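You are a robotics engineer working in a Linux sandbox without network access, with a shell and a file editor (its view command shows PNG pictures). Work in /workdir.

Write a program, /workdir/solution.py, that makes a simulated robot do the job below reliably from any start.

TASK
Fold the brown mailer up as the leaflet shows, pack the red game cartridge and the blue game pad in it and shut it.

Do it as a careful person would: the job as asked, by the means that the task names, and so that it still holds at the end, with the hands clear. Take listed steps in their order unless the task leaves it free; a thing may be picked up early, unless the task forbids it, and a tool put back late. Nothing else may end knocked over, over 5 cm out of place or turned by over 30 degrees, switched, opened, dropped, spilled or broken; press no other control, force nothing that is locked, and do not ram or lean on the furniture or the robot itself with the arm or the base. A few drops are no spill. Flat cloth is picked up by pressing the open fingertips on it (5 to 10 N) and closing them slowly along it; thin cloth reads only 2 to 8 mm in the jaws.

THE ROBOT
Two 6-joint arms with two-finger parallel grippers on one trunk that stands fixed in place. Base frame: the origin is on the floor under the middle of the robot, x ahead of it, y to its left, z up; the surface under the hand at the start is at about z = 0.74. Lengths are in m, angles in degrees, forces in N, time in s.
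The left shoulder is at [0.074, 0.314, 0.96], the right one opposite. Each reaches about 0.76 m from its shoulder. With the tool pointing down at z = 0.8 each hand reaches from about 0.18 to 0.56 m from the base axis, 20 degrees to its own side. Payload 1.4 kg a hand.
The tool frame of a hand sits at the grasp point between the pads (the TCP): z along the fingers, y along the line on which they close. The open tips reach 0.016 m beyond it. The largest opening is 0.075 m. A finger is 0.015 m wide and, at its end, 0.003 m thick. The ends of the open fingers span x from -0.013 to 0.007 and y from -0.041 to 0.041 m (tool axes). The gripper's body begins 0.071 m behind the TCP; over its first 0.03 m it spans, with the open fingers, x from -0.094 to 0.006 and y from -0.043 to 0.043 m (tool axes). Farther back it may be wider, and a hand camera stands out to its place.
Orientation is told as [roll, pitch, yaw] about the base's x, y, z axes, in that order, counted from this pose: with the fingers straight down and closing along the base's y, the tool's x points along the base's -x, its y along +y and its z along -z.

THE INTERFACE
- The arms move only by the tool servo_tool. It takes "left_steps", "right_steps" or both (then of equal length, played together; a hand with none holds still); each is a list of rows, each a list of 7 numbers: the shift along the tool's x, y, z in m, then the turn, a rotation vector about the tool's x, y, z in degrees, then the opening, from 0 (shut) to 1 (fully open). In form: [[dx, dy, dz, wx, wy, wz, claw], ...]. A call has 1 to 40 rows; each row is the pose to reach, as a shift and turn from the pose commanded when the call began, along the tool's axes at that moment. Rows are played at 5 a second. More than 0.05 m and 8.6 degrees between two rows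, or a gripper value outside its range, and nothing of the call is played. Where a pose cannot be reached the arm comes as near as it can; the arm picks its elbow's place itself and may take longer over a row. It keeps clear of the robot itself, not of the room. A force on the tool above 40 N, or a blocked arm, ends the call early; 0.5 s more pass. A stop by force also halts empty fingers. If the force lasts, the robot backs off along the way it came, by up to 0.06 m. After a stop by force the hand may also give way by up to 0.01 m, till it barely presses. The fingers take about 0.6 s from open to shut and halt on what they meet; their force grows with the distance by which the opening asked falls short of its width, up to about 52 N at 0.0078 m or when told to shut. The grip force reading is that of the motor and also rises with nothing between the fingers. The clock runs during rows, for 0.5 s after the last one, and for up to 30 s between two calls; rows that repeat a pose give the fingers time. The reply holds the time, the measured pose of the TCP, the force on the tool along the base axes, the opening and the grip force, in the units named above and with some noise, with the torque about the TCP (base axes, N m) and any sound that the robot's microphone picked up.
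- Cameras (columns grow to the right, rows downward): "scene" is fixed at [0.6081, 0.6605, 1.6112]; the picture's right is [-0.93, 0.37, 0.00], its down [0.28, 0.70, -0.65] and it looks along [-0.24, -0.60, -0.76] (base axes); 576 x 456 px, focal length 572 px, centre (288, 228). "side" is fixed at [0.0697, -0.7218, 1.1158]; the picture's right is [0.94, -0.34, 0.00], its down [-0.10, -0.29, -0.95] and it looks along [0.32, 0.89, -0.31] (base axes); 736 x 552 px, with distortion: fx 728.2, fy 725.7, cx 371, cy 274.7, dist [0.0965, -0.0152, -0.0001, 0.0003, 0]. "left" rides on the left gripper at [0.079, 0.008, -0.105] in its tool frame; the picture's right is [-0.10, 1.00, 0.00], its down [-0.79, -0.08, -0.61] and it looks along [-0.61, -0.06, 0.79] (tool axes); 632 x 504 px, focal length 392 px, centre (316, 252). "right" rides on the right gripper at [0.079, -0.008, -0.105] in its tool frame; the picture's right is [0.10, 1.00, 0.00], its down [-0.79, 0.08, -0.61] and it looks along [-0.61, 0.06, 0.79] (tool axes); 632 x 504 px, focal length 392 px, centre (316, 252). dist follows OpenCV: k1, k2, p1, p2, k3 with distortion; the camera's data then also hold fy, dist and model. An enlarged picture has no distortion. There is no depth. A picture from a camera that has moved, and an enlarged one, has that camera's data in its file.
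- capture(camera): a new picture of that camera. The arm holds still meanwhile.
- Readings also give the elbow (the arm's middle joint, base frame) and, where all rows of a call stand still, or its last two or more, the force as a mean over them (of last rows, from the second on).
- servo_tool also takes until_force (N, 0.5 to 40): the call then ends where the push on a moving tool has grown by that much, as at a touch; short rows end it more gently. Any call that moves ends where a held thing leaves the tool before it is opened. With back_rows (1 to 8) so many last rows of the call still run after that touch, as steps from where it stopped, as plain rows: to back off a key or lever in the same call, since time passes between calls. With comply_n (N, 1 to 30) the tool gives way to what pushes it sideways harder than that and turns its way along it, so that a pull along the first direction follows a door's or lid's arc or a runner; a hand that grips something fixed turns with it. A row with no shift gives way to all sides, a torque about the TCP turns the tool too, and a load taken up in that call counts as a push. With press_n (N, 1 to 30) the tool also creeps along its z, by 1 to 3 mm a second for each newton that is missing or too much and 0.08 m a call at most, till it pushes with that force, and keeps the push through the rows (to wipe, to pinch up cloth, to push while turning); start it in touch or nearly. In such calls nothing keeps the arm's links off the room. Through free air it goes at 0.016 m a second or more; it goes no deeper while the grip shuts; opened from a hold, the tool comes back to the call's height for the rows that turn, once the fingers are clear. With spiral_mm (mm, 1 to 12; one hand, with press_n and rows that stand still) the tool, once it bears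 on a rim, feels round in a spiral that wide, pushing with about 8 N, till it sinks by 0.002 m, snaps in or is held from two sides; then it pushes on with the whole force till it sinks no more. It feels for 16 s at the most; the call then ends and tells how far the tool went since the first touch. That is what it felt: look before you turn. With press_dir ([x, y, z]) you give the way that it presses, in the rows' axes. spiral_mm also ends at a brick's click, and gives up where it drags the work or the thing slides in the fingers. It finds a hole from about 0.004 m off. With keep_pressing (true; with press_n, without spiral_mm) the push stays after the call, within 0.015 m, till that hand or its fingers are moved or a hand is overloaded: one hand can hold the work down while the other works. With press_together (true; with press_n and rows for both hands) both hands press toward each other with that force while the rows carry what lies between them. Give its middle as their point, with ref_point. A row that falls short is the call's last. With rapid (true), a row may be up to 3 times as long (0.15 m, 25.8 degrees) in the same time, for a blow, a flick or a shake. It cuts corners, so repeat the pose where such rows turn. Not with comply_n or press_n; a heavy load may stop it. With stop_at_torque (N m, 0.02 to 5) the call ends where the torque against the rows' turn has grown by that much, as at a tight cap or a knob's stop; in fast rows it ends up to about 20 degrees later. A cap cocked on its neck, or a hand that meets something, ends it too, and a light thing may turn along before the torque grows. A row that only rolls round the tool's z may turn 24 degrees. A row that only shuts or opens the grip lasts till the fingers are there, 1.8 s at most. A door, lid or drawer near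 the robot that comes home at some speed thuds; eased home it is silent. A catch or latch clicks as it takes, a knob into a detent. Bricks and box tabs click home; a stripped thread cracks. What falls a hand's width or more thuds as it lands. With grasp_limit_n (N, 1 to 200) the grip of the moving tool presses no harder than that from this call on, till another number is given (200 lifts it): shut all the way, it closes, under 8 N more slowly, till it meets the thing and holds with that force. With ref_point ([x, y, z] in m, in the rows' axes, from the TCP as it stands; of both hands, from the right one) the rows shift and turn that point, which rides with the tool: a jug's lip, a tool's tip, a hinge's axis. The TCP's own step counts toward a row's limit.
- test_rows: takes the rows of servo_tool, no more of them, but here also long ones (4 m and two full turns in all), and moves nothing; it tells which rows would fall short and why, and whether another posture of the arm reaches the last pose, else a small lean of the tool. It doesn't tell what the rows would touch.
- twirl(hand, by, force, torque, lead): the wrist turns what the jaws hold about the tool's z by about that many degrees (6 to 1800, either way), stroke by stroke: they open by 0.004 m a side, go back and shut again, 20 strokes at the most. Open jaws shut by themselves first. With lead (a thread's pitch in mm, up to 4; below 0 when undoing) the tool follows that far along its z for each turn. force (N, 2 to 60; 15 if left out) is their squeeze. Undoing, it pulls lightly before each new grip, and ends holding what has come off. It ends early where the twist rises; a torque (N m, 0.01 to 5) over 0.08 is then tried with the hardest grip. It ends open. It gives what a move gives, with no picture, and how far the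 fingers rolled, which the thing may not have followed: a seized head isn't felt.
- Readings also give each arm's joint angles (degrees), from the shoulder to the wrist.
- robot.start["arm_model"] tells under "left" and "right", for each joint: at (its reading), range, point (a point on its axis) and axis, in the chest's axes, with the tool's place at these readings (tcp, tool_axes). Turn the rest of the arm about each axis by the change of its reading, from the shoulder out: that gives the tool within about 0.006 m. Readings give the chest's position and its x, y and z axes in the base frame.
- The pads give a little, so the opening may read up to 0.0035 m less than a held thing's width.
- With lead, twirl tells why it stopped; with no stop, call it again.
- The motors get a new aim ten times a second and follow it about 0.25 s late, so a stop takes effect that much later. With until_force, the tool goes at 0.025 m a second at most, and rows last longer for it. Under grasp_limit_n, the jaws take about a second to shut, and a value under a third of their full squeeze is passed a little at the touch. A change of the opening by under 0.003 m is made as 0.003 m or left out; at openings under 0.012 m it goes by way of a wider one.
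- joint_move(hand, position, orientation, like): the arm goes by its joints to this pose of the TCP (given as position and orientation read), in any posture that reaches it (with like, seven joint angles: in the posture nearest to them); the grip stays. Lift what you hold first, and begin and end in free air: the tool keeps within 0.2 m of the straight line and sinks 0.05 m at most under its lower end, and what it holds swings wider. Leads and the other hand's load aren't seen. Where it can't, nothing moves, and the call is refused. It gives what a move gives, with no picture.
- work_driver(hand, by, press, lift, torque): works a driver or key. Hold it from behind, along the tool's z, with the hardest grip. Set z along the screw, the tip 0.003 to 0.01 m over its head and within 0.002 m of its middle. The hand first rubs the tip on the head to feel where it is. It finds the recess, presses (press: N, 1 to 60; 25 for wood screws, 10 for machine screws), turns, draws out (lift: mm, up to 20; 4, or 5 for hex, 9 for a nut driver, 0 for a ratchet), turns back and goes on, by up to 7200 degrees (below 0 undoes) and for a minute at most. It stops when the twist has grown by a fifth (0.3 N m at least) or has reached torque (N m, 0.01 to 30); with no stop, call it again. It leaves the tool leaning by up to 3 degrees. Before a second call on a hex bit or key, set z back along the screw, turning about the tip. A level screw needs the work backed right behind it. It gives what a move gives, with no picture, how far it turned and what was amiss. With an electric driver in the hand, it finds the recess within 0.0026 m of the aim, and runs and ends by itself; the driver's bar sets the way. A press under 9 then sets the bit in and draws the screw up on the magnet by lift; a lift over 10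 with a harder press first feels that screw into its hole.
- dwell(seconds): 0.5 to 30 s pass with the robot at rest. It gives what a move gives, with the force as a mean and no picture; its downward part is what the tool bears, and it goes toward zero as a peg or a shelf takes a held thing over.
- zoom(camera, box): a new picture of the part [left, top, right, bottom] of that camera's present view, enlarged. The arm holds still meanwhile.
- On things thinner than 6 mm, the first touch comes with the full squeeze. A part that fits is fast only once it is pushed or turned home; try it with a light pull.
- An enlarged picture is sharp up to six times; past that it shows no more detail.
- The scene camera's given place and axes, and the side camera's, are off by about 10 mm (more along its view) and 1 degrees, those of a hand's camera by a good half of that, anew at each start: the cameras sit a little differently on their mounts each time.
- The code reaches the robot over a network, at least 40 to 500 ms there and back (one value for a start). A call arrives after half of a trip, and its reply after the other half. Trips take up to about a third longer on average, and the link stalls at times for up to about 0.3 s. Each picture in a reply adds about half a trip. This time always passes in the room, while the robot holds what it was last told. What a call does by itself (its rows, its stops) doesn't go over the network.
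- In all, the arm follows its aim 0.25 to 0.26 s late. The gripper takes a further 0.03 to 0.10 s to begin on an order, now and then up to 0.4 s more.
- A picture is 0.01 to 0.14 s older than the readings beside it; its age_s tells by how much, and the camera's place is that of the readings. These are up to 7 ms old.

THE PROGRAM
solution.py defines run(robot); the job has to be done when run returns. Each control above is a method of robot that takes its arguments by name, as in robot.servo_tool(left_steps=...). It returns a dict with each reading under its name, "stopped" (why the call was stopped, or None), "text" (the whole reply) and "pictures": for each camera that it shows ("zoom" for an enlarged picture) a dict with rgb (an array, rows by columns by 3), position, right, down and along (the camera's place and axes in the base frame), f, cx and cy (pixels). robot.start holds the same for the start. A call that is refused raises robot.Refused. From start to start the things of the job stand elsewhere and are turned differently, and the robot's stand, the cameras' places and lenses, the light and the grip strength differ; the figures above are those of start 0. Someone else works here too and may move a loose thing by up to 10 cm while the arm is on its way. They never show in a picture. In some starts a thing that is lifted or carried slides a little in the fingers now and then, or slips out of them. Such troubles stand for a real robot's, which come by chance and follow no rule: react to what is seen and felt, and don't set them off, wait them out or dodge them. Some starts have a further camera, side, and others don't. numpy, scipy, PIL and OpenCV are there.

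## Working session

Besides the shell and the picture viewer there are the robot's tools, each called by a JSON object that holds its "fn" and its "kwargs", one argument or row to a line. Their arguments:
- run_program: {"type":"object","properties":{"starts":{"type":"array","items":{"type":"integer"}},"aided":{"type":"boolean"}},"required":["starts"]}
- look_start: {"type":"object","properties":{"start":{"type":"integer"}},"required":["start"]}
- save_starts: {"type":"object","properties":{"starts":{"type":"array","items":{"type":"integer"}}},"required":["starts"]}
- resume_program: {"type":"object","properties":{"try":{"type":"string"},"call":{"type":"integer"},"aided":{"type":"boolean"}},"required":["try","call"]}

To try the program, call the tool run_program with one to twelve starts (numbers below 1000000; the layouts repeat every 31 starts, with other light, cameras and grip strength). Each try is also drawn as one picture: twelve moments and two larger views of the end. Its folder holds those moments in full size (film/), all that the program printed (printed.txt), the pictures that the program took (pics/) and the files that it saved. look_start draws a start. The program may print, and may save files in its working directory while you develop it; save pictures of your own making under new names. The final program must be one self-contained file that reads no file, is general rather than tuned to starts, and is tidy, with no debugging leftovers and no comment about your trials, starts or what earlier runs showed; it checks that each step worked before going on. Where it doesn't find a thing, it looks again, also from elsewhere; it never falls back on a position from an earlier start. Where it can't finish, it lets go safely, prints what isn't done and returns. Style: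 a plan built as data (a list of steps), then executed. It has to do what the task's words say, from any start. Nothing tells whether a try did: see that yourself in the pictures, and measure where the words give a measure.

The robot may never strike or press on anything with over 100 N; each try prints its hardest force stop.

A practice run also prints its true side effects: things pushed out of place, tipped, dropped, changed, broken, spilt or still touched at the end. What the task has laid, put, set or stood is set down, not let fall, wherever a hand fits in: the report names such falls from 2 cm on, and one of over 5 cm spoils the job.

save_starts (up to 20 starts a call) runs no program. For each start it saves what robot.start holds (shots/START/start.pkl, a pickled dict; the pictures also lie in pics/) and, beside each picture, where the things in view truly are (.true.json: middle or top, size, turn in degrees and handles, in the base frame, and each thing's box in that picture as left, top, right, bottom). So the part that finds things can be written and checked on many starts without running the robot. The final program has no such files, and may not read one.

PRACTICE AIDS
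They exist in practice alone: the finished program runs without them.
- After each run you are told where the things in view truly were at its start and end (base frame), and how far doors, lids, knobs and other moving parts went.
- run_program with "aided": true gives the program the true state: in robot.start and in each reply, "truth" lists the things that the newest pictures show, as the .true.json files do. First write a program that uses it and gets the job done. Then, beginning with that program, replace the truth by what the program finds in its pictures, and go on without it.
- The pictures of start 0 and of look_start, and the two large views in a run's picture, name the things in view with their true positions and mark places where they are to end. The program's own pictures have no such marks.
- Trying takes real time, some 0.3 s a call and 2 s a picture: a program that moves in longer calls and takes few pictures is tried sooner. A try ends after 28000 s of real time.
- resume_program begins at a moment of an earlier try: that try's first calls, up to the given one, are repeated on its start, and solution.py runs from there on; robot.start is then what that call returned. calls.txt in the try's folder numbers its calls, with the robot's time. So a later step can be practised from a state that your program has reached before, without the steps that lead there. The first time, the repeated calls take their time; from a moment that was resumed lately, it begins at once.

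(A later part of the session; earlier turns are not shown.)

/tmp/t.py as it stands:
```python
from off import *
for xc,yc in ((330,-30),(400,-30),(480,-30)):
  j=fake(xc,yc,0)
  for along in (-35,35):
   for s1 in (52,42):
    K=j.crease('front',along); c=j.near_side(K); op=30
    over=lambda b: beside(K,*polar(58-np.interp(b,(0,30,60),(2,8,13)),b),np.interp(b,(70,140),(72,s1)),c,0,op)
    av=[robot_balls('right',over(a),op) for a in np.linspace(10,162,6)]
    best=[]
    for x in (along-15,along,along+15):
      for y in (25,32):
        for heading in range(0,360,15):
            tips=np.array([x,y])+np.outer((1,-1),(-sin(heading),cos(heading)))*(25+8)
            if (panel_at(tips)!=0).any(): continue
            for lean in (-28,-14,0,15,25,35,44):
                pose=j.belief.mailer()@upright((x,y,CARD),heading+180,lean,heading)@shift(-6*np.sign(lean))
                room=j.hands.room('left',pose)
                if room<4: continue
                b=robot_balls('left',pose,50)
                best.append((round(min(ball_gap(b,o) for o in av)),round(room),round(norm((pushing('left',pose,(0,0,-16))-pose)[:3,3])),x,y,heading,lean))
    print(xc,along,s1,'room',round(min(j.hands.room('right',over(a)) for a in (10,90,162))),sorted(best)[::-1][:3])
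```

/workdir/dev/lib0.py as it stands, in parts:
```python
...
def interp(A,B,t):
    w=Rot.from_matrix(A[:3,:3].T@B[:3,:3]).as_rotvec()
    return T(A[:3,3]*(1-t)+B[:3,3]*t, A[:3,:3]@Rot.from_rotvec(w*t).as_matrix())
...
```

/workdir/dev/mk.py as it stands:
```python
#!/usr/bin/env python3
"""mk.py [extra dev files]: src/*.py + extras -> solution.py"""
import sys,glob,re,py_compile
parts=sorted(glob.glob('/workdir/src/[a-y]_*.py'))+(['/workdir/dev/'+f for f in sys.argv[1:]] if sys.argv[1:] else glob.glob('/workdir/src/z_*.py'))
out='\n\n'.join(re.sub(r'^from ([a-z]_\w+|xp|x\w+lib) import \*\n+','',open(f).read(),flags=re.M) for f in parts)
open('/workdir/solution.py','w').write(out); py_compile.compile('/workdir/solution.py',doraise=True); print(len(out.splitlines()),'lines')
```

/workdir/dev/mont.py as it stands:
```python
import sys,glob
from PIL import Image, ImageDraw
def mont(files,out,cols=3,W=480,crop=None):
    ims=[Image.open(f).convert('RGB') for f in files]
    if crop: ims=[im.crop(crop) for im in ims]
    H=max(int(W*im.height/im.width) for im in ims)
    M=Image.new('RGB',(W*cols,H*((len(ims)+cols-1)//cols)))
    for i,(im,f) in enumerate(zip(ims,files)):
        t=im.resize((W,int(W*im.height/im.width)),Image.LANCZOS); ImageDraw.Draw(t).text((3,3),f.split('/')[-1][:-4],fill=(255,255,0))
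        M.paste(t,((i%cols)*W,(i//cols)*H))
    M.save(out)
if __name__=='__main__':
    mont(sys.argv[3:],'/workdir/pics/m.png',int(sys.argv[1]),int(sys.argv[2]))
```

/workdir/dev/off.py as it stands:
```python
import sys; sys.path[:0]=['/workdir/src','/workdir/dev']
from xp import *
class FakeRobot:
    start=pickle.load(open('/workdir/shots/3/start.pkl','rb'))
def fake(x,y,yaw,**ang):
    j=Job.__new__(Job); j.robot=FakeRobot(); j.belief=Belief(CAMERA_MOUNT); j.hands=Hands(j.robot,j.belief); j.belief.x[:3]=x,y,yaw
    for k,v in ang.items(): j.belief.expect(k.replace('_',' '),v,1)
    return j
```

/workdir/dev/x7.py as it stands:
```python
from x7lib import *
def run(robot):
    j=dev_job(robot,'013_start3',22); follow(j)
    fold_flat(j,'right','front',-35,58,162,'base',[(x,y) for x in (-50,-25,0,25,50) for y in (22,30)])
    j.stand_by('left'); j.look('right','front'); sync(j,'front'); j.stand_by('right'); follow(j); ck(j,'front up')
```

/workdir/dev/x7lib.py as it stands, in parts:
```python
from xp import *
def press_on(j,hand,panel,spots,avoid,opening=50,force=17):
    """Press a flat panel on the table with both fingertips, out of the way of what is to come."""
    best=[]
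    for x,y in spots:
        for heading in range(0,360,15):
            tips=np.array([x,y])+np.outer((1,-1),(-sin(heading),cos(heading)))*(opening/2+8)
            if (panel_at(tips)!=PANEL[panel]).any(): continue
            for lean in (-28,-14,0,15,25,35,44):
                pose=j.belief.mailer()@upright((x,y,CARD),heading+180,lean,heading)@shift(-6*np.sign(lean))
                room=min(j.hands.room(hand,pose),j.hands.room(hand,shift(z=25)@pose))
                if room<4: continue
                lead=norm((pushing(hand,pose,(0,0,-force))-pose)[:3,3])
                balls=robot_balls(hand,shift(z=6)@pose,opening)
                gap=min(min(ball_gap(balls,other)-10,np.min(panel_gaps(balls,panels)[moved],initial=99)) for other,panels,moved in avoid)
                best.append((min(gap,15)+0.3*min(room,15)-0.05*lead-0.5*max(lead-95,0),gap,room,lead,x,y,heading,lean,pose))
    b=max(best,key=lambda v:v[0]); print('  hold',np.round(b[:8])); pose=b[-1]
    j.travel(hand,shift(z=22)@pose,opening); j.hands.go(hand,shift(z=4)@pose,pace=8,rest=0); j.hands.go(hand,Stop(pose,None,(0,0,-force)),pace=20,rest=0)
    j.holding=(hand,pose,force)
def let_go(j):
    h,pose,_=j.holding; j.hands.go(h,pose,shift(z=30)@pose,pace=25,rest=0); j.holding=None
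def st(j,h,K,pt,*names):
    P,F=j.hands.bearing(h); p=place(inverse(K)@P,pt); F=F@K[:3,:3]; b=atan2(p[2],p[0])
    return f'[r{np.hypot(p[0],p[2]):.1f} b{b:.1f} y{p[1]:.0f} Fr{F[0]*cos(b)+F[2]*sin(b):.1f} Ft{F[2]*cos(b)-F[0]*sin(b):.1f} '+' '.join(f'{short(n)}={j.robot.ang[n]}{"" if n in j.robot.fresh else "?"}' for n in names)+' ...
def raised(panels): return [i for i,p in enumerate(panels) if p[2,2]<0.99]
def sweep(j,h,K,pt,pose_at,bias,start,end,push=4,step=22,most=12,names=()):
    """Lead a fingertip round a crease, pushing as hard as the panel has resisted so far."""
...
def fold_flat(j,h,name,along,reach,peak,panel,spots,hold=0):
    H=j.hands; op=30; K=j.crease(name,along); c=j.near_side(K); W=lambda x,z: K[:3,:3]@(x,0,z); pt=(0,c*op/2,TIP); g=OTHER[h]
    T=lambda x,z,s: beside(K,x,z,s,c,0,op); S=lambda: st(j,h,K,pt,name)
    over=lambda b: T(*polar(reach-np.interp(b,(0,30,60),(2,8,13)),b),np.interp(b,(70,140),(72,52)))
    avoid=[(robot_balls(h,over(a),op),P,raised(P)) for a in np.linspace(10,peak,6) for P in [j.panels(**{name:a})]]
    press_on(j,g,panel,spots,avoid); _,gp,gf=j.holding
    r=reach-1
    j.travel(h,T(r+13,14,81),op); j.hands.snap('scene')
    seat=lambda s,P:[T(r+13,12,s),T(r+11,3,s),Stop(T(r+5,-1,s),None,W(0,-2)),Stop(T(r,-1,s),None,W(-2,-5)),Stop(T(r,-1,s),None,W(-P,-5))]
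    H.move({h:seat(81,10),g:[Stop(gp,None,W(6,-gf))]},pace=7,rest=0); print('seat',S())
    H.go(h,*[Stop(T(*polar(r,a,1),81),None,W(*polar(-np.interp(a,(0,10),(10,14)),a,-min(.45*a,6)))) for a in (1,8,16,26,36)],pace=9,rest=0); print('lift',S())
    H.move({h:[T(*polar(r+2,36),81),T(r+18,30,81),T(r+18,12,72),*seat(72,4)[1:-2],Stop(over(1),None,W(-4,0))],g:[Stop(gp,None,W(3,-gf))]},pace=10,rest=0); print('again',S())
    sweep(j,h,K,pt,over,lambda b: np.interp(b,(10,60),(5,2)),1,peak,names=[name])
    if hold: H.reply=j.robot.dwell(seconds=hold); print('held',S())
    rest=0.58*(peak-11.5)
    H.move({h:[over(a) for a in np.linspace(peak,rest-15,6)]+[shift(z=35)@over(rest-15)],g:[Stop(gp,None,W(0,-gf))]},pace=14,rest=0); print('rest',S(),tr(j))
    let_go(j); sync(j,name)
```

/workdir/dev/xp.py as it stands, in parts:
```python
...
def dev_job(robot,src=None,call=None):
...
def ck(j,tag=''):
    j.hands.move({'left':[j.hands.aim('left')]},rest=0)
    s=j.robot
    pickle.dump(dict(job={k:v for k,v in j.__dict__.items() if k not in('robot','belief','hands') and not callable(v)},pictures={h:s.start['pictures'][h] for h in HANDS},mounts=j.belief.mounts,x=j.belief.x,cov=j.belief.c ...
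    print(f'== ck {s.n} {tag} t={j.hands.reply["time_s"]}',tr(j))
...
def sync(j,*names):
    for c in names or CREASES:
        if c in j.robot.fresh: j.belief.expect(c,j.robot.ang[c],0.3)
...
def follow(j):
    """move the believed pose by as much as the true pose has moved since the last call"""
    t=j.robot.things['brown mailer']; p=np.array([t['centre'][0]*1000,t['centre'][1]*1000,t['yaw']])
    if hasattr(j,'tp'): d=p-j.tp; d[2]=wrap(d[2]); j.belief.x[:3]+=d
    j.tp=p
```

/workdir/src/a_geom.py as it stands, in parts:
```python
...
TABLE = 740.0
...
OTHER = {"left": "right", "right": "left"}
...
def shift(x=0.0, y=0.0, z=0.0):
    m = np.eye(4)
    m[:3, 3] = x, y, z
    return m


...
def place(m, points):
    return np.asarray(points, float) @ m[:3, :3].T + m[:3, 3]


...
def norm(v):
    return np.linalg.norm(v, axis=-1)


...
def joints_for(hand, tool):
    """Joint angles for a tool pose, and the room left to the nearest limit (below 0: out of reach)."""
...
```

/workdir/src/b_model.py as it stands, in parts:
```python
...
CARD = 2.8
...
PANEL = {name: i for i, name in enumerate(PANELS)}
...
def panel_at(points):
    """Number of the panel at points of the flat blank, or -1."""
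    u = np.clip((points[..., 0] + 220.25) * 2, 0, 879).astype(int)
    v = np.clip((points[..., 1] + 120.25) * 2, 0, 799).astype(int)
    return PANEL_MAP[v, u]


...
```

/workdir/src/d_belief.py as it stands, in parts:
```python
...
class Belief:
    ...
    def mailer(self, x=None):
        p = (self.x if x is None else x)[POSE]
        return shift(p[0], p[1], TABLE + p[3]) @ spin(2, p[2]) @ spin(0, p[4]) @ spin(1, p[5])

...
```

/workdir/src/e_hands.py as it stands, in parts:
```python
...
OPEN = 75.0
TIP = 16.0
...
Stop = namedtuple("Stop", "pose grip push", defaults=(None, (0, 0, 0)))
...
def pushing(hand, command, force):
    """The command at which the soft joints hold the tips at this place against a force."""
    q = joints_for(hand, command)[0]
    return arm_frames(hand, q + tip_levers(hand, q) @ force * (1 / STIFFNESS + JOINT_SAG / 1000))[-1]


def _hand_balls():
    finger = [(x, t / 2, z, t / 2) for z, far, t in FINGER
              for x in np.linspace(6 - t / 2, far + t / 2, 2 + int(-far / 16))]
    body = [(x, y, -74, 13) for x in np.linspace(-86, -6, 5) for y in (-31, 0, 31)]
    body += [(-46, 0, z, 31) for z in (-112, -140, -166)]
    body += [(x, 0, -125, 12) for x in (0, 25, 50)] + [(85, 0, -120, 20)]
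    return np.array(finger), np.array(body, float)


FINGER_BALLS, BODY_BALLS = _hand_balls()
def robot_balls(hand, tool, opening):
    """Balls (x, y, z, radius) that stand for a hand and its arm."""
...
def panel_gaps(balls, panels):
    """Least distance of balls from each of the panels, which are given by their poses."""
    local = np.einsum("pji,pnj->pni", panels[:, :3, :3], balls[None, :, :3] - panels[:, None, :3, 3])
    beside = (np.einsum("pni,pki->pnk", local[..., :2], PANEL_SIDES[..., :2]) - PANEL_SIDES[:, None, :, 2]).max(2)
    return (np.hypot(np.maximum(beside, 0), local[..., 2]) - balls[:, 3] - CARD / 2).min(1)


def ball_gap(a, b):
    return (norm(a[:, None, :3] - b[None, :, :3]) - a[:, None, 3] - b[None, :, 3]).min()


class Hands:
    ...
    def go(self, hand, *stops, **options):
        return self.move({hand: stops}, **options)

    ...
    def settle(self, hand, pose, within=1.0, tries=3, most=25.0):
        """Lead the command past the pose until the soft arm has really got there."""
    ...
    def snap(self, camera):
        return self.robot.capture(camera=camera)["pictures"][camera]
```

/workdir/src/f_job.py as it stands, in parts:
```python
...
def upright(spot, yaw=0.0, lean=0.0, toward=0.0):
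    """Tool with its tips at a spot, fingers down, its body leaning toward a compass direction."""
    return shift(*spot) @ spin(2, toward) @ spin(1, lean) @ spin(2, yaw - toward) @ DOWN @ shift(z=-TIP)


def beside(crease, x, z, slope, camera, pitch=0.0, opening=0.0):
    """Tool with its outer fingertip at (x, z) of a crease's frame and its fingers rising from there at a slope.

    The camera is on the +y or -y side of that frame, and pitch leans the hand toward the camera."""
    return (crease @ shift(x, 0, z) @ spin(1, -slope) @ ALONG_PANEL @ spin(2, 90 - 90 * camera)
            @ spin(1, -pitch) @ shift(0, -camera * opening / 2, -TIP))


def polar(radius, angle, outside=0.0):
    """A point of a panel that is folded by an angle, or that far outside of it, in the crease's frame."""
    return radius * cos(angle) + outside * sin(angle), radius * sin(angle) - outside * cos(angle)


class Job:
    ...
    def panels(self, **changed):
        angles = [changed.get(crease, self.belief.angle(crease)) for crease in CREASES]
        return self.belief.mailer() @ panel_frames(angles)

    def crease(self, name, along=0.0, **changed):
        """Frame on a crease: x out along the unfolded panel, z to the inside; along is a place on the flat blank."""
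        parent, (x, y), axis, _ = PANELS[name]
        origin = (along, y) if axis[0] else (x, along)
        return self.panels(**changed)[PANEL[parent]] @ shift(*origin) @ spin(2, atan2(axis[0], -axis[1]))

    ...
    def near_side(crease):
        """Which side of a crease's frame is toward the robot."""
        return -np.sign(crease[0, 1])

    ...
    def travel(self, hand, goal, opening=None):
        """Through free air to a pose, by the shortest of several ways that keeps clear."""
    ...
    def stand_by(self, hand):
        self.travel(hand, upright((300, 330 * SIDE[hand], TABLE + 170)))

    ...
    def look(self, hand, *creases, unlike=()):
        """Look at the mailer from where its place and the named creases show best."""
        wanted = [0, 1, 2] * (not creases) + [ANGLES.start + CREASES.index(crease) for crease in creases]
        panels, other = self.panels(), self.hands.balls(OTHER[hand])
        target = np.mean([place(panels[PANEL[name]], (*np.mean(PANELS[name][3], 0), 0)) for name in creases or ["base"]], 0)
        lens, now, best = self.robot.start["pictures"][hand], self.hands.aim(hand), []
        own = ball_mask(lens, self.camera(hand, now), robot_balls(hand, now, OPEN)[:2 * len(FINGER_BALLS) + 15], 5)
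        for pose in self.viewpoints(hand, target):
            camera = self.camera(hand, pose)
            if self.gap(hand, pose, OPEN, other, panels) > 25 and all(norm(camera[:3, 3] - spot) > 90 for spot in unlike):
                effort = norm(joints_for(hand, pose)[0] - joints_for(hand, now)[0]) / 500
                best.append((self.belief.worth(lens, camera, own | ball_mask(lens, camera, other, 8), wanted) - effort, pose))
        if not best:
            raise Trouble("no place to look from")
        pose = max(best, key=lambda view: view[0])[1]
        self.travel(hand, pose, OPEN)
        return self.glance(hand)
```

```bash
cd /workdir; echo $PYTHONPATH; cat > run.sh <<'EOF'
#!/bin/bash
PYTHONPATH=$PYTHONPATH:/workdir/dev:/workdir/src exec python3 "$@"
EOF
chmod +x run.sh; ./run.sh /tmp/t.py
```

```text
330 -35 52 room 46 [(27, 26, 71, -20, 32, 240, -28), (22, 8, 81, -20, 32, 255, -28), (21, 29, 112, -50, 32, 120, 44)]
330 -35 42 room 41 [(31, 26, 71, -20, 32, 240, -28), (27, 8, 81, -20, 32, 255, -28), (26, 25, 72, -20, 25, 240, -28)]
330 35 52 room 54 [(27, 31, 78, 50, 32, 240, -28), (22, 14, 87, 50, 32, 255, -28), (21, 41, 118, 20, 32, 120, 44)]
330 35 42 room 44 [(31, 31, 78, 50, 32, 240, -28), (27, 14, 87, 50, 32, 255, -28), (26, 30, 79, 50, 25, 240, -28)]
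400 -35 52 room 54 [(27, 31, 78, -20, 32, 240, -28), (22, 14, 87, -20, 32, 255, -28), (21, 41, 118, -50, 32, 120, 44)]
400 -35 42 room 44 [(31, 31, 78, -20, 32, 240, -28), (27, 14, 87, -20, 32, 255, -28), (26, 30, 79, -20, 25, 240, -28)]
400 35 52 room 47 [(27, 32, 88, 50, 32, 240, -28), (22, 18, 96, 50, 32, 255, -28), (21, 56, 126, 20, 32, 120, 44)]
400 35 42 room 43 [(31, 32, 88, 50, 32, 240, -28), (27, 18, 96, 50, 32, 255, -28), (26, 32, 89, 50, 25, 240, -28)]
480 -35 52 room 45 [(27, 29, 90, -20, 32, 240, -28), (22, 19, 97, -20, 32, 255, -28), (21, 59, 127, -50, 32, 120, 44)]
480 -35 42 room 43 [(31, 29, 90, -20, 32, 240, -28), (27, 19, 97, -20, 32, 255, -28), (26, 29, 91, -20, 25, 240, -28)]
480 35 52 room 16 [(26, 4, 117, 35, 32, 270, -28), (22, 6, 109, 50, 32, 255, -28), (21, 67, 136, 20, 32, 120, 44)]
480 35 42 room 19 [(30, 4, 117, 35, 32, 270, -28), (27, 6, 109, 50, 32, 255, -28), (25, 67, 136, 20, 32, 120, 44)]
```

```bash
cd /workdir; sed -i 's/for x in (-50,-25,0,25,50) for y in (22,30)/for x in (-50,-35,-20) for y in (24,30)/' dev/x7.py
cat >> dev/x7.py <<'EOF'
    if j.robot.ang['front']<30: return
    fold_flat(j,'left','flap',0,51.6,95,'lid',[(x,y) for x in (-15,0,15) for y in (135,155,175)])
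    j.stand_by('right'); j.look('left','flap'); sync(j,'flap'); ck(j,'flap up')
EOF
dev/mk.py xp.py x7lib.py x7.py
```

```text
928 lines
```

{"fn": "resume_program", "kwargs": {
  "try": "013_start3",
  "call": 22,
  "aided": true
}}

```text
start 3: the program ran to its end; ended at 193 s after 51 calls; force stops 0; side effects: none; picture: runs/026_start3/film.png
truly, at the start (base frame, m): brown mailer middle [0.354, 0.161, 0.741], turned 25.0 degrees; red game cartridge middle [0.491, 0.365, 0.748], turned 108.0 degrees; brown mailer inside top [0.352, 0.164, 0.743], turned 25.0 degrees; blue game pad middle [0.388, -0.234, 0.748], turned -28.0 degrees; brown mailer left front ear middle [0.294, 0.049, 0.741], turned to -0.0 degrees (shut 90.0, open 0.0); brown mailer left inner wall middle [0.194, 0.086, 0.741], turned to -0.0 degrees (shut 90.0, open 0.0); brown mailer left wall top middle [0.223, 0.1, 0.741], turned to -0.0 degrees (shut 90.0, open 0.0); brown mailer left outer wall middle [0.252, 0.113, 0.741], turned to -0.0 degrees (shut 90.0, open 0.0); brown mailer front wall middle [0.387, 0.09, 0.741], turned to 0.0 degrees (shut 90.0, open 0.0); brown mailer back wall middle [0.321, 0.231, 0.741], turned to -0.0 degrees (shut 90.0, open 0.0); brown mailer lid middle [0.289, 0.301, 0.741], turned to -0.0 degrees (shut 90.0, open 0.0); brown mailer left lid wing middle [0.205, 0.262, 0.741], turned to 0.0 degrees (shut 90.0, open 0.0); brown mailer left back ear middle [0.23, 0.187, 0.741], turned to 0.0 degrees (shut 90.0, open 0.0); brown mailer right lid wing middle [0.374, 0.34, 0.741], turned to 0.0 degrees (shut 90.0, open 0.0); brown mailer right back ear middle [0.414, 0.273, 0.741], turned to 0.0 degrees (shut 90.0, open 0.0);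 brown mailer tuck flap middle [0.259, 0.367, 0.741], turned to -0.0 degrees (shut 90.0, open 0.0)
truly, at the end (base frame, m): brown mailer middle [0.368, 0.016, 0.742], turned 6.0 degrees; red game cartridge middle [0.491, 0.365, 0.748], turned 108.0 degrees; brown mailer inside top [0.368, 0.02, 0.743], turned 6.0 degrees; blue game pad middle [0.388, -0.234, 0.748], turned -28.0 degrees; brown mailer tuck flap middle [0.346, 0.232, 0.761], turned to 50.4 degrees (shut 90.0, open 0.0); brown mailer lid middle [0.352, 0.169, 0.742], turned to 0.0 degrees (shut 90.0, open 0.0); brown mailer left lid wing middle [0.26, 0.16, 0.742], turned to 0.5 degrees (shut 90.0, open 0.0); brown mailer right lid wing middle [0.445, 0.179, 0.742], turned to 0.2 degrees (shut 90.0, open 0.0); brown mailer back wall middle [0.36, 0.093, 0.742], turned to -0.1 degrees (shut 90.0, open 0.0); brown mailer left back ear middle [0.26, 0.081, 0.742], turned to 0.5 degrees (shut 90.0, open 0.0); brown mailer right back ear middle [0.461, 0.102, 0.742], turned to 0.2 degrees (shut 90.0, open 0.0); brown mailer left outer wall middle [0.256, 0.004, 0.742], turned to 0.0 degrees (shut 90.0, open 0.0); brown mailer left wall top middle [0.224, 0.001, 0.742], turned to -0.0 degrees (shut 90.0, open 0.0); brown mailer right outer wall middle [0.48, 0.027, 0.742], turned to 0.0 degrees (shut 90.0, open 0.0); brown mailer left inner wall middle [0.193, -0.003, 0.742], turned to -0.0 degrees (shut 90.0, open 0.0); brown mailer front wall middle [0.373, -0.031, 0.77], turned to 95.4 degrees (shut 90.0, open 0.0)
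truly, parts that move: brown mailer left front ear turns from 90 (shut) to 0 (open) degrees: -0 at the start, -74.7 to 0.2 on the way, -42 at the end; brown mailer left inner wall turns from 90 (shut) to 0 (open) degrees: -0 at the start, -0 to -0 on the way, -0 at the end; brown mailer left wall top turns from 90 (shut) to 0 (open) degrees: -0 at the start, -0 to -0 on the way, -0 at the end; brown mailer left outer wall turns from 90 (shut) to 0 (open) degrees: -0 at the start, -0 to -0 on the way, 0 at the end; brown mailer front wall turns from 90 (shut) to 0 (open) degrees: 0 at the start, 0 to 159.8 on the way, 95.4 at the end; brown mailer back wall turns from 90 (shut) to 0 (open) degrees: -0 at the start, -0.1 to 0.1 on the way, -0.1 at the end; brown mailer lid turns from 90 (shut) to 0 (open) degrees: -0 at the start, -0 to 0.1 on the way, 0 at the end; brown mailer left lid wing turns from 90 (shut) to 0 (open) degrees: 0 at the start, 0 to 0.5 on the way, 0.5 at the end
  hold [  5.   7.   7.  83. -20.  30. 255. -28.]
seat [r55.7 b-2.5 y0 Fr-9.5 Ft-4.4 fro=-0.0]
lift [r55.1 b32.6 y-1 Fr-13.2 Ft6.3 fro=34.5]
again [r52.1 b3.0 y-1 Fr-3.3 Ft-0.3 fro=12.5]
    23 [r49.2 b27.0 y-1 Fr-3.8 Ft3.3 fro=34.4]
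    49 [r48.1 b40.6 y-1 Fr-2.8 Ft4.0 fro=46.2]
    63 [r45.4 b61.2 y-1 Fr-2.4 Ft4.4 fro=63.2]
    83 [r44.0 b81.4 y-1 Fr-1.8 Ft4.5 fro=81.0]
    103 [r45.1 b102.6 y-1 Fr-2.2 Ft4.8 fro=101.0]
    125 [r37.4 b120.8 y-1 Fr-1.1 Ft5.1 fro=119.3]
    143 [r39.4 b137.2 y-0 Fr-1.4 Ft8.1 fro=136.0]
    159 [r40.1 b143.6 y0 Fr-2.7 Ft16.2 fro=143.2]
    162 [r40.6 b147.7 y0 Fr-3.2 Ft19.0 fro=147.9]
    162 [r41.1 b149.7 y1 Fr-2.7 Ft18.2 fro=150.5]
    162 [r40.6 b154.7 y-0 Fr-1.9 Ft16.0 fro=156.2]
    162 [r40.5 b157.4 y0 Fr-1.5 Ft14.9 fro=159.0]
    162 [r40.5 b157.6 y0 Fr-1.5 Ft14.7 fro=159.3]
    162 [r40.4 b158.0 y0 Fr-1.4 Ft14.5 fro=159.7]
    162 [r40.5 b157.8 y0 Fr-1.4 Ft14.7 fro=159.6]
    162 [r40.3 b158.0 y0 Fr-1.4 Ft14.6 fro=159.7]
    162 [r40.3 b158.2 y0 Fr-1.4 Ft14.5 fro=159.8]
rest [r76.7 b78.7 y-2 Fr1.0 Ft-0.1 fro=95.5] [0.368, 0.015, 0.741] 6.0 0 Lfroear -42.0 fro 95.5 Lwin 0.5 Lbacear 0.5 Rfroear -42.0
  see#52 right q 0.75 pose [367.9  17.5   6.5] d [ 1.3  1.  -0. ] Rfroear 0>0.0~0.0(-42.0) Lfroear -0>-0.0~0.0(-42.0)
== ck 54 front up t=139.9 [0.368, 0.014, 0.742] 6.0 0 Lfroear -42.0 fro 95.4 Lwin 0.5 Lbacear 0.5 Rfroear -42.0
  hold [  6.  17.  18. 111. -15. 135. 120. -28.]
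seat [r54.9 b-1.4 y1 Fr-10.8 Ft-5.3 fla=0.1]
lift [r54.1 b31.1 y1 Fr-15.1 Ft5.5 fla=35.0]
again [r50.5 b0.5 y0 Fr-4.1 Ft-0.0 fla=14.3]
    23 [r46.0 b25.2 y0 Fr-5.1 Ft2.9 fla=38.0]
    47 [r43.5 b40.9 y1 Fr-3.7 Ft3.3 fla=51.9]
    63 [r39.0 b62.3 y1 Fr-2.2 Ft3.8 fla=70.3]
    84 [r37.8 b79.1 y0 Fr-2.1 Ft4.3 fla=86.2]
    95 [r36.8 b93.6 y1 Fr-1.0 Ft4.4 fla=100.6]
rest [r68.4 b56.9 y2 Fr0.6 Ft0.5 fla=50.4] [0.368, 0.015, 0.742] 6.0 0 Lfroear -42.0? fro 95.4 Lwin 0.5 Lbacear 0.5 fla 50.4 Rfroear -42.0?
  see#72 left q 0.86 pose [367.3  18.6   6.6] d [-0.6  1.1  0.1] Rfroear 0>-0.0~0.0(-42.0?) Lfroear -0>-0.0~0.0(-42.0?)
== ck 73 flap up t=192.7 [0.368, 0.016, 0.742] 6.0 0 Lfroear -42.0? fro 95.4 Lwin 0.5 Lbacear 0.5 fla 50.4 Rfroear -42.0?
```

```bash
cd /workdir
python3 - <<'EOF'
s=open('dev/x7lib.py').read()
old=s[s.index("def press_on"):s.index("def let_go")]
new='''def press_poses(j,panel,spots,opening):
    corners=np.array([(x,y*(opening/2+3),TIP) for x in (-6,6) for y in (-1,1)])
    for x,y in spots:
        for toward in range(0,360,15):
            for turn,lean in [(180,l) for l in (0,15,25,35,44)]+[(0,l) for l in (14,28)]+[(t,l) for t in (90,270,135,225) for l in (20,35,45,53) if not opening]:
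                pose=upright((x,y,0),toward+turn,lean,toward)
                at=place(pose,corners*(1,1.2,1))
                if (panel_at(at)==PANEL[panel]).all(): yield (x,y,toward,turn,lean),j.belief.mailer()@shift(z=CARD-place(pose,corners)[:,2].min())@pose
def press_plan(j,hand,panel,spots,avoid,opening,force):
    best=[]
    for tag,pose in press_poses(j,panel,spots,opening):
        room=min(j.hands.room(hand,pose),j.hands.room(hand,shift(z=25)@pose))
        if room<4: continue
        command=pushing(hand,pose,(0,0,-force)); room=min(room,joints_for(hand,command)[1]); lead=norm((command-pose)[:3,3])
        balls=robot_balls(hand,pose,opening)
        if room<2 or (balls[:,2]-balls[:,3])[2*len(FINGER_BALLS):].min()<TABLE+8: continue
        gap=min(min(ball_gap(balls,other)-5,np.min(panel_gaps(balls,panels)[moved],initial=99)) for other,panels,moved in avoid)
        best.append((min(gap,15)+0.3*min(room,15)-0.05*lead-0.5*max(lead-100,0),gap,room,lead,*tag,pose))
    b=max(best,key=lambda v:v[0]); print('  hold',np.round(b[:-1])); return b[-1]
def press_on(j,hand,panel,spots,avoid,opening=50,force=17):
    """Press a flat panel on the table with both fingertips, out of the way of what is to come."""
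    pose=press_plan(j,hand,panel,spots,avoid,opening,force)
    j.travel(hand,shift(z=22)@pose,opening); j.hands.go(hand,shift(z=4)@pose,pace=8,rest=0); j.hands.go(hand,Stop(pose,None,(0,0,-force)),pace=20,rest=0)
    j.holding=(hand,pose,force)
'''
s=s.replace(old,new)
s=s.replace("np.interp(b,(70,140),(72,52))","np.interp(b,(65,125),(72,45))").replace("rest=0.58*(peak-11.5)","rest=(0.64 if hold else 0.58)*(peak-11.5)")
s=s.replace("names=[name])","names=[name]+['right front ear','left front ear']*(name=='front'))")
s+='''
def back_path(j,along=0):
    K=j.crease('back',along); c=j.near_side(K)
    over=lambda b: beside(K,*polar(np.interp(b,(1,7,16),(166,162,138)),b),np.interp(b,(0,15,60,130),(27,30,62,65)),c,0,OPEN)
    return K,c,over
def raise_back(j,h,peak=130,hold=6):
    H=j.hands; g=OTHER[h]; K,c,over=back_path(j); pt=(0,c*OPEN/2,TIP); names=['back','lid','flap','right back ear','left back ear']; S=lambda: st(j,h,K,pt,*names)
    avoid=[(robot_balls(h,over(a+4),OPEN),P,raised(P)) for a in np.linspace(40,peak,4) for P in [j.panels(back=a,lid=7)]]
    press_on(j,g,'base',[(x,y) for x in (-15,0,15) for y in (-36,-28)],avoid,0,10); _,gp,gf=j.holding
    T=lambda x,z: beside(K,x,z,27,c,0,OPEN)
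    j.travel(h,T(215,22),OPEN); H.settle(h,T(215,22),2); j.hands.snap('scene')
    H.go(h,T(190,11),T(166,4),pace=8); print('under',S())
    H.go(h,*[Stop(over(b),None,(0,0,1.5)) for b in (4,7,11,16,22)],pace=8,rest=0); print('lifted',S())
    sweep(j,h,K,pt,over,lambda b:0,22,peak+4,push=1.5,step=30,most=4,names=names)
    H.reply=j.robot.dwell(seconds=hold); print('held',S())
    H.go(h,*[over(b) for b in np.linspace(peak,64,6)],over(64)@shift(z=-75),pace=20,rest=0); print('rest',S())
    let_go(j); sync(j,'back','lid','flap')
'''
open('dev/x7lib.py','w').write(s)
EOF
cat > /tmp/t.py <<'EOF'
from off import *
from x7lib import *
for xc,yc in ((330,-20),(400,-20),(480,-20),(480,20),(368,16)):
  j=fake(xc,yc,0,flap=28); h='left'; t=time.time()
  K,c,over=back_path(j)
  print(xc,yc,'room',[round(j.hands.room(h,over(b))) for b in (1,15,60,100,134)],'table',[round((lambda b:(b[:,2]-b[:,3]).min()-TABLE)(robot_balls(h,over(b),OPEN))) for b in (1,7)])
  avoid=[(robot_balls(h,over(a+4),OPEN),P,raised(P)) for a in np.linspace(40,130,4) for P in [j.panels(back=a,lid=7)]]
  press_plan(j,'right','base',[(x,y) for x in (-15,0,15) for y in (-36,-28)],avoid,0,10)
  j=fake(xc,yc,0,flap=28,back=77); h='right'
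  for along in (-35,35):
    K=j.crease('front',along); c=j.near_side(K)
    over=lambda b: beside(K,*polar(58-np.interp(b,(0,30,60),(2,8,13)),b),np.interp(b,(65,125),(72,45)),c,0,30)
    avoid=[(robot_balls(h,over(a),30),P,raised(P)) for a in np.linspace(10,130,6) for P in [j.panels(front=a)]]
    press_plan(j,'left','base',[(along+x,y) for x in (-15,0,15) for y in (10,20,30)],avoid,50,17)
  print(time.time()-t)
EOF
./run.sh /tmp/t.py
```

```text
330 -20 room [26, 28, 48, 45, 47] table [2, 19]
  hold [ 17.  19.  38.  42. -15. -36. 270.  90.  53.]
  hold [ -8.  -9.  21.  67. -50.  10. 195.   0.  14.]
  hold [-8. -9. 16. 65. 50. 10. 15.  0. 14.]
25.77978825569153
400 -20 room [25, 28, 40, 35, 35] table [2, 19]
  hold [ 17.  19.  37.  48. -15. -36. 270.  90.  53.]
  hold [ -9.  -9.  15.  88. -50.  10. 195.   0.  28.]
  hold [-10. -11.  18.  71.  35.  20. 240. 180.  15.]
21.038454055786133
480 -20 room [25, 28, 24, -2, -27] table [2, 19]
  hold [ 17.  19.  36.  57. -15. -36. 270.  90.  53.]
  hold [-11. -11.  19.  73. -35.  20. 240. 180.  15.]
  hold [-14. -13.  19.  99.  20.  30.  75.   0.  14.]
18.0845308303833
480 20 room [20, 28, 24, 12, -8] table [2, 19]
  hold [ 16.  19.  38.  61. -15. -36. 270.  90.  53.]
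  hold [-10. -11.  23.  69. -35.  20. 240. 180.  15.]
  hold [-11. -11.  12.  76.  20.  30. 255. 180.  15.]
18.445391178131104
368 16 room [27, 28, 42, 40, 44] table [2, 19]
  hold [ 17.  19.  40.  49. -15. -36. 270.  90.  53.]
  hold [ -9.  -9.  18.  77. -50.  10. 195.   0.  28.]
  hold [-10.  -9.   9.  66.  50.  10.  15.   0.  14.]
23.104617595672607
```

```bash
cd /workdir; cat > /tmp/t.py <<'EOF'
from off import *
from x7lib import *
j=fake(368,16,6,flap=28,front=77); h='left'
K,c,over=back_path(j)
for peak in (110,116,122):
  avoid=[(robot_balls(h,over(a+4),OPEN),P,raised(P)) for a in (80,peak) for P in [j.panels(back=a,lid=7)]]
  for op in (0,50): press_plan(j,'right','base',[(x,y) for x in (-45,0,45) for y in (-25,-15,-5,5)],avoid,op,10)
EOF
./run.sh /tmp/t.py
```

```text
  hold [ -0.  -1.  38.  69. -45. -15. 195. 135.  35.]
  hold [ -5.  -8.  36.  42. -45. -25. 300.   0.  28.]
  hold [ -1.  -3.  47.  54.   0.   5. 270.  90.  45.]
  hold [ -5.  -8.  36.  42. -45. -25. 300.   0.  28.]
  hold [ -2.  -3.  46.  58.  45.   5. 270.  90.  45.]
  hold [ -5.  -8.  36.  42. -45. -25. 300.   0.  28.]
```

```bash
cd /workdir; python3 - <<'EOF'
s=open('src/e_hands.py').read()
s=s.replace("for y in (-31, 0, 31)]","for y in (-31, -15.5, 0, 15.5, 31)]")
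open('src/e_hands.py','w').write(s)
s=open('src/f_job.py').read()
s=s.replace("[:2 * len(FINGER_BALLS) + 15]","[:2 * len(FINGER_BALLS) + 25]")
open('src/f_job.py','w').write(s)
s=open('dev/x7lib.py').read()
s=s.replace("press_on(j,g,'base',[(x,y) for x in (-15,0,15) for y in (-36,-28)],avoid,0,10); _,gp,gf=j.holding",
"gp=j.belief.mailer()@upright((0,-7,CARD+1),0,25,270); j.travel(g,shift(z=70)@gp,0); H.go(g,gp@shift(z=-40),gp,Stop(gp,None,(0,0,-10))); j.holding=g,gp,10")
s=s.replace("h,pose,_=j.holding; j.hands.go(h,pose,shift(z=30)@pose,pace=25,rest=0)","h,pose,_=j.holding; j.hands.go(h,pose,pose@shift(z=-40),pace=25,rest=0)")
s=s.replace("np.linspace(peak,64,6)],over(64)@shift(z=-75)","np.linspace(peak,55,6)],over(55)@shift(z=-75)")
s=s.replace("for toward in range(0,360,15)","for toward in range(0,360,30)")
open('dev/x7lib.py','w').write(s)
EOF
cat > dev/x7.py <<'EOF'
from x7lib import *
def run(robot):
    j=dev_job(robot,'013_start3',22); follow(j)
    fold_flat(j,'right','front',-35,58,131,'base',[(x,y) for x in (-35,-20) for y in (24,30)],hold=6)
    if j.robot.ang['front']<30: return
    j.stand_by('left'); j.look('right','front'); sync(j,'front'); j.stand_by('right')
    fold_flat(j,'left','flap',0,51.6,55,'lid',[(x,y) for x in (-15,0,15) for y in (135,155)])
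    j.stand_by('right'); j.look('left','flap'); sync(j,'flap'); follow(j); ck(j,'flap up')
    raise_back(j,'left',113)
    j.stand_by('right'); j.look('left','back','lid'); j.stand_by('left'); j.look('right','back','lid');  ck(j,'back up')
EOF
dev/mk.py xp.py x7lib.py x7.py
```

```text
953 lines
```

{"fn": "resume_program", "kwargs": {
  "try": "013_start3",
  "call": 22,
  "aided": true
}}

```text
start 3: the program ran to its end; ended at 255 s after 68 calls; force stops 0; side effects: none; picture: runs/027_start3/film.png
truly, at the start (base frame, m): brown mailer middle [0.354, 0.161, 0.741], turned 25.0 degrees; red game cartridge middle [0.491, 0.365, 0.748], turned 108.0 degrees; brown mailer inside top [0.352, 0.164, 0.743], turned 25.0 degrees; blue game pad middle [0.388, -0.234, 0.748], turned -28.0 degrees; brown mailer left front ear middle [0.294, 0.049, 0.741], turned to -0.0 degrees (shut 90.0, open 0.0); brown mailer left inner wall middle [0.194, 0.086, 0.741], turned to -0.0 degrees (shut 90.0, open 0.0); brown mailer left wall top middle [0.223, 0.1, 0.741], turned to -0.0 degrees (shut 90.0, open 0.0); brown mailer left outer wall middle [0.252, 0.113, 0.741], turned to -0.0 degrees (shut 90.0, open 0.0); brown mailer front wall middle [0.387, 0.09, 0.741], turned to 0.0 degrees (shut 90.0, open 0.0); brown mailer back wall middle [0.321, 0.231, 0.741], turned to -0.0 degrees (shut 90.0, open 0.0); brown mailer lid middle [0.289, 0.301, 0.741], turned to -0.0 degrees (shut 90.0, open 0.0); brown mailer left lid wing middle [0.205, 0.262, 0.741], turned to 0.0 degrees (shut 90.0, open 0.0); brown mailer left back ear middle [0.23, 0.187, 0.741], turned to 0.0 degrees (shut 90.0, open 0.0); brown mailer right lid wing middle [0.374,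 0.34, 0.741], turned to 0.0 degrees (shut 90.0, open 0.0); brown mailer right back ear middle [0.414, 0.273, 0.741], turned to 0.0 degrees (shut 90.0, open 0.0); brown mailer tuck flap middle [0.259, 0.367, 0.741], turned to -0.0 degrees (shut 90.0, open 0.0)
truly, at the end (base frame, m): brown mailer middle [0.373, 0.002, 0.741], turned 4.0 degrees; red game cartridge middle [0.491, 0.365, 0.748], turned 108.0 degrees; brown mailer inside top [0.373, 0.006, 0.743], turned 4.0 degrees; blue game pad middle [0.388, -0.234, 0.748], turned -28.0 degrees; brown mailer left lid wing middle [0.271, 0.119, 0.811], turned to 0.5 degrees (shut 90.0, open 0.0); brown mailer left back ear middle [0.267, 0.067, 0.756], turned to 0.5 degrees (shut 90.0, open 0.0); brown mailer lid middle [0.364, 0.126, 0.811], turned to 27.9 degrees (shut 90.0, open 0.0); brown mailer tuck flap middle [0.362, 0.151, 0.877], turned to 31.7 degrees (shut 90.0, open 0.0); brown mailer back wall middle [0.368, 0.076, 0.756], turned to 30.2 degrees (shut 90.0, open 0.0); brown mailer left outer wall middle [0.261, -0.006, 0.742], turned to 0.0 degrees (shut 90.0, open 0.0); brown mailer left wall top middle [0.229, -0.009, 0.742], turned to -0.0 degrees (shut 90.0, open 0.0); brown mailer left inner wall middle [0.198, -0.011, 0.742], turned to -0.0 degrees (shut 90.0, open 0.0); brown mailer left front ear middle [0.277, -0.062, 0.768], turned to 0.1 degrees (shut 90.0, open 0.0); brown mailer right lid wing middle [0.457, 0.133, 0.811], turned to 0.2 degrees (shut 90.0, open 0.0); brown mailer front wall middle [0.378, -0.054, 0.769], turned to 74.6 degrees (shut 90.0, open 0.0); brown mailer right back ear middle [0.469, 0.083, 0.755], turned to 0.2 degrees (shut 90.0, open 0.0)
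truly, parts that move: brown mailer left front ear turns from 90 (shut) to 0 (open) degrees: -0 at the start, -0 to 0.2 on the way, 0.1 at the end; brown mailer left inner wall turns from 90 (shut) to 0 (open) degrees: -0 at the start, -0 to -0 on the way, -0 at the end; brown mailer left wall top turns from 90 (shut) to 0 (open) degrees: -0 at the start, -0 to -0 on the way, -0 at the end; brown mailer left outer wall turns from 90 (shut) to 0 (open) degrees: -0 at the start, -0 to 0.1 on the way, 0 at the end; brown mailer front wall turns from 90 (shut) to 0 (open) degrees: 0 at the start, 0 to 126.9 on the way, 74.6 at the end; brown mailer back wall turns from 90 (shut) to 0 (open) degrees: -0 at the start, -0 to 65.8 on the way, 30.2 at the end; brown mailer lid turns from 90 (shut) to 0 (open) degrees: -0 at the start, -0 to 52.4 on the way, 27.9 at the end; brown mailer left lid wing turns from 90 (shut) to 0 (open) degrees: 0 at the start, 0 to 0.5 on the way, 0.5 at the end
ar=0.1]
    131 [r27.2 b126.1 y-3 Fr-0.2 Ft9.5 fro=122.5 Rfroear=0.0 Lfroear=0.1]
    131 [r27.3 b127.4 y-4 Fr-0.2 Ft10.5 fro=123.7 Rfroear=0.0 Lfroear=0.1]
    131 [r27.6 b129.9 y-3 Fr0.2 Ft10.6 fro=126.5 Rfroear=0.0 Lfroear=0.1]
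held [r27.7 b130.5 y-3 Fr0.3 Ft10.3 fro=126.9]
rest [r76.0 b72.7 y-2 Fr0.7 Ft0.1 fro=74.8] [0.368, 0.015, 0.741] 6.0 0 fro 74.8 Lwin 0.5 Lbacear 0.5
  see#46 right q 0.92 pose [368.1  17.7   6.8] d [1.5 1.2 0.2] 
  hold [ 14.  22.  15. 101. -15. 135. 300.   0.  14.]
seat [r54.2 b-1.5 y1 Fr-10.6 Ft-5.2 fla=0.0]
lift [r53.4 b31.4 y1 Fr-14.8 Ft5.7 fla=34.7]
again [r49.3 b0.1 y1 Fr-3.7 Ft0.4 fla=14.0]
    23 [r45.3 b24.7 y1 Fr-4.8 Ft3.0 fla=36.7]
    47 [r43.6 b41.6 y1 Fr-4.0 Ft3.2 fla=51.9]
    55 [r40.4 b52.2 y1 Fr-2.9 Ft3.7 fla=61.2]
    55 [r40.3 b53.1 y1 Fr-2.9 Ft3.7 fla=61.9]
rest [r64.1 b40.3 y1 Fr0.6 Ft1.0 fla=31.5] [0.368, 0.015, 0.742] 6.0 0 fro 74.7 Lwin 0.5 Lbacear 0.5 fla 31.5
  see#64 left q 0.91 pose [367.5  18.6   6.7] d [-0.6  0.9 -0. ] 
== ck 65 flap up t=177.7 [0.368, 0.015, 0.742] 6.0 0 fro 74.7 Lwin 0.5 Lbacear 0.5 fla 31.5
under [r168.0 b0.7 y2 Fr-1.0 Ft-0.1 bac=0.1 lid=-0.0 fla=31.5 Rbacear=0.2 Lbacear=0.5]
lifted [r150.5 b17.2 y-2 Fr-6.8 Ft2.2 bac=10.8 lid=10.7 fla=31.5 Rbacear=0.2 Lbacear=0.5]
    52 [r137.7 b50.7 y-2 Fr0.2 Ft1.8 bac=18.6 lid=50.3 fla=31.5 Rbacear=0.2 Lbacear=0.5]
    81 [r138.9 b80.9 y-1 Fr-0.4 Ft1.8 bac=47.6 lid=51.7 fla=31.5 Rbacear=0.2 Lbacear=0.5]
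    111 [r137.8 b97.3 y4 Fr-8.5 Ft11.4 bac=64.9 lid=51.6 fla=31.5 Rbacear=0.2 Lbacear=0.5]
    117 [r138.4 b95.8 y7 Fr-15.5 Ft19.4 bac=65.8 lid=48.9 fla=31.5 Rbacear=0.2 Lbacear=0.5]
    117 [r147.8 b98.2 y5 Fr-16.3 Ft21.0 bac=62.1 lid=51.2 fla=31.5 Rbacear=0.2 Lbacear=0.5]
    117 [r147.4 b98.1 y5 Fr-16.4 Ft21.0 bac=61.9 lid=51.3 fla=31.8 Rbacear=0.2 Lbacear=0.5]
    117 [r147.2 b98.6 y4 Fr-15.9 Ft20.7 bac=61.8 lid=51.8 fla=31.8 Rbacear=0.2 Lbacear=0.5]
    117 [r146.8 b98.1 y4 Fr-16.3 Ft20.9 bac=61.1 lid=52.4 fla=31.9 Rbacear=0.2 Lbacear=0.5]
    117 [r146.8 b98.5 y5 Fr-16.0 Ft20.7 bac=61.3 lid=52.4 fla=31.9 Rbacear=0.2 Lbacear=0.5]
held [r146.9 b98.5 y4 Fr-16.0 Ft20.8 bac=61.4 lid=52.4 fla=31.9 Rbacear=0.2 Lbacear=0.5]
rest [r255.4 b48.2 y-2 Fr-31.3 Ft1.6 bac=31.6 lid=28.3 fla=31.7 Rbacear=0.2 Lbacear=0.5]
  see#86 left q 0.18 pose [368.1  19.7   6.7] d [ 0.6  0.1 -0.1] 
  see#89 right q 0.7 pose [369.2  19.7   6.8] d [1.2 0.  0.1] 
== ck 90 back up t=254.3 [0.373, 0.002, 0.741] 4.0 0 fro 74.6 bac 30.2 lid 27.9 Lwin 0.5 Lbacear 0.5 fla 31.7
```

```bash
cd /workdir; head -16 runs/027_start3/printed.txt | cut -c1-110; sed -n 78,90p runs/027_start3/calls.txt | tr '\n' ';'; ls runs/027_start3/film; python3 dev/mont.py 3 500 runs/027_start3/film/0[89]* runs/027_start3/film/10*
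```

```text
  hold [ 16.  28.  24.  72. -35.  24.  60.   0.  28.]
seat [r56.2 b-2.5 y-2 Fr-9.5 Ft-4.5 fro=0.0]
lift [r55.1 b33.9 y-3 Fr-13.3 Ft6.2 fro=35.8]
again [r51.9 b1.7 y-0 Fr-3.0 Ft0.3 fro=12.3]
    23 [r49.0 b27.3 y-1 Fr-3.8 Ft3.2 fro=34.8 Rfroear=0.0 Lfroear=0.1]
    49 [r48.0 b41.0 y-1 Fr-2.7 Ft4.0 fro=46.8 Rfroear=0.0 Lfroear=0.1]
    63 [r45.1 b65.0 y-0 Fr-2.0 Ft4.1 fro=66.6 Rfroear=0.0 Lfroear=0.1]
    87 [r43.6 b84.3 y0 Fr-1.9 Ft4.4 fro=83.3 Rfroear=0.0 Lfroear=0.1]
    106 [r41.5 b103.2 y0 Fr-1.4 Ft4.7 fro=102.0 Rfroear=0.0 Lfroear=0.1]
    125 [r25.8 b116.6 y-3 Fr0.1 Ft6.1 fro=113.4 Rfroear=0.0 Lfroear=0.1]
    131 [r26.5 b125.0 y-3 Fr-0.1 Ft7.9 fro=121.1 Rfroear=0.0 Lfroear=0.1]
    131 [r27.2 b126.1 y-3 Fr-0.2 Ft9.5 fro=122.5 Rfroear=0.0 Lfroear=0.1]
    131 [r27.3 b127.4 y-4 Fr-0.2 Ft10.5 fro=123.7 Rfroear=0.0 Lfroear=0.1]
    131 [r27.6 b129.9 y-3 Fr0.2 Ft10.6 fro=126.5 Rfroear=0.0 Lfroear=0.1]
held [r27.7 b130.5 y-3 Fr0.3 Ft10.3 fro=126.9]
rest [r76.0 b72.7 y-2 Fr0.7 Ft0.1 fro=74.8] [0.368, 0.015, 0.741] 6.0 0 fro 74.8 Lwin 0.5 Lbacear 0.5
78 212.7 s servo_tool;79 215.2 s servo_tool;80 217.8 s servo_tool;81 224.8 s dwell;82 229.0 s servo_tool;83 230.8 s servo_tool;84 235.7 s servo_tool;85 241.1 s servo_tool;86 241.6 s capture;87 247.0 s servo_tool;88 252.3 s servo_tool;89 252.7 s capture;90 254.3 s servo_tool;00_66s.png
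01_77s.png
02_84s.png
03_94s.png
04_112s.png
05_129s.png
06_155s.png
07_176s.png
08_188s.png
09_213s.png
10_241s.png
11_255s.png
```

View /workdir/pics/m.png

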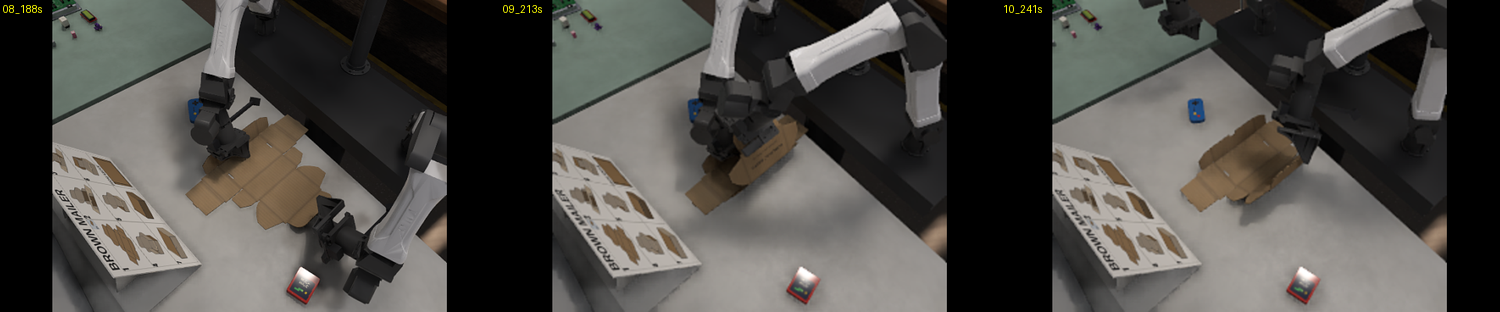

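```bash
cd /workdir; cat > solution.py <<'EOF'
def run(robot):
    print(robot.start['text'][:1300]); print([k for k in robot.start])
EOF
```

```text
(no output)
```

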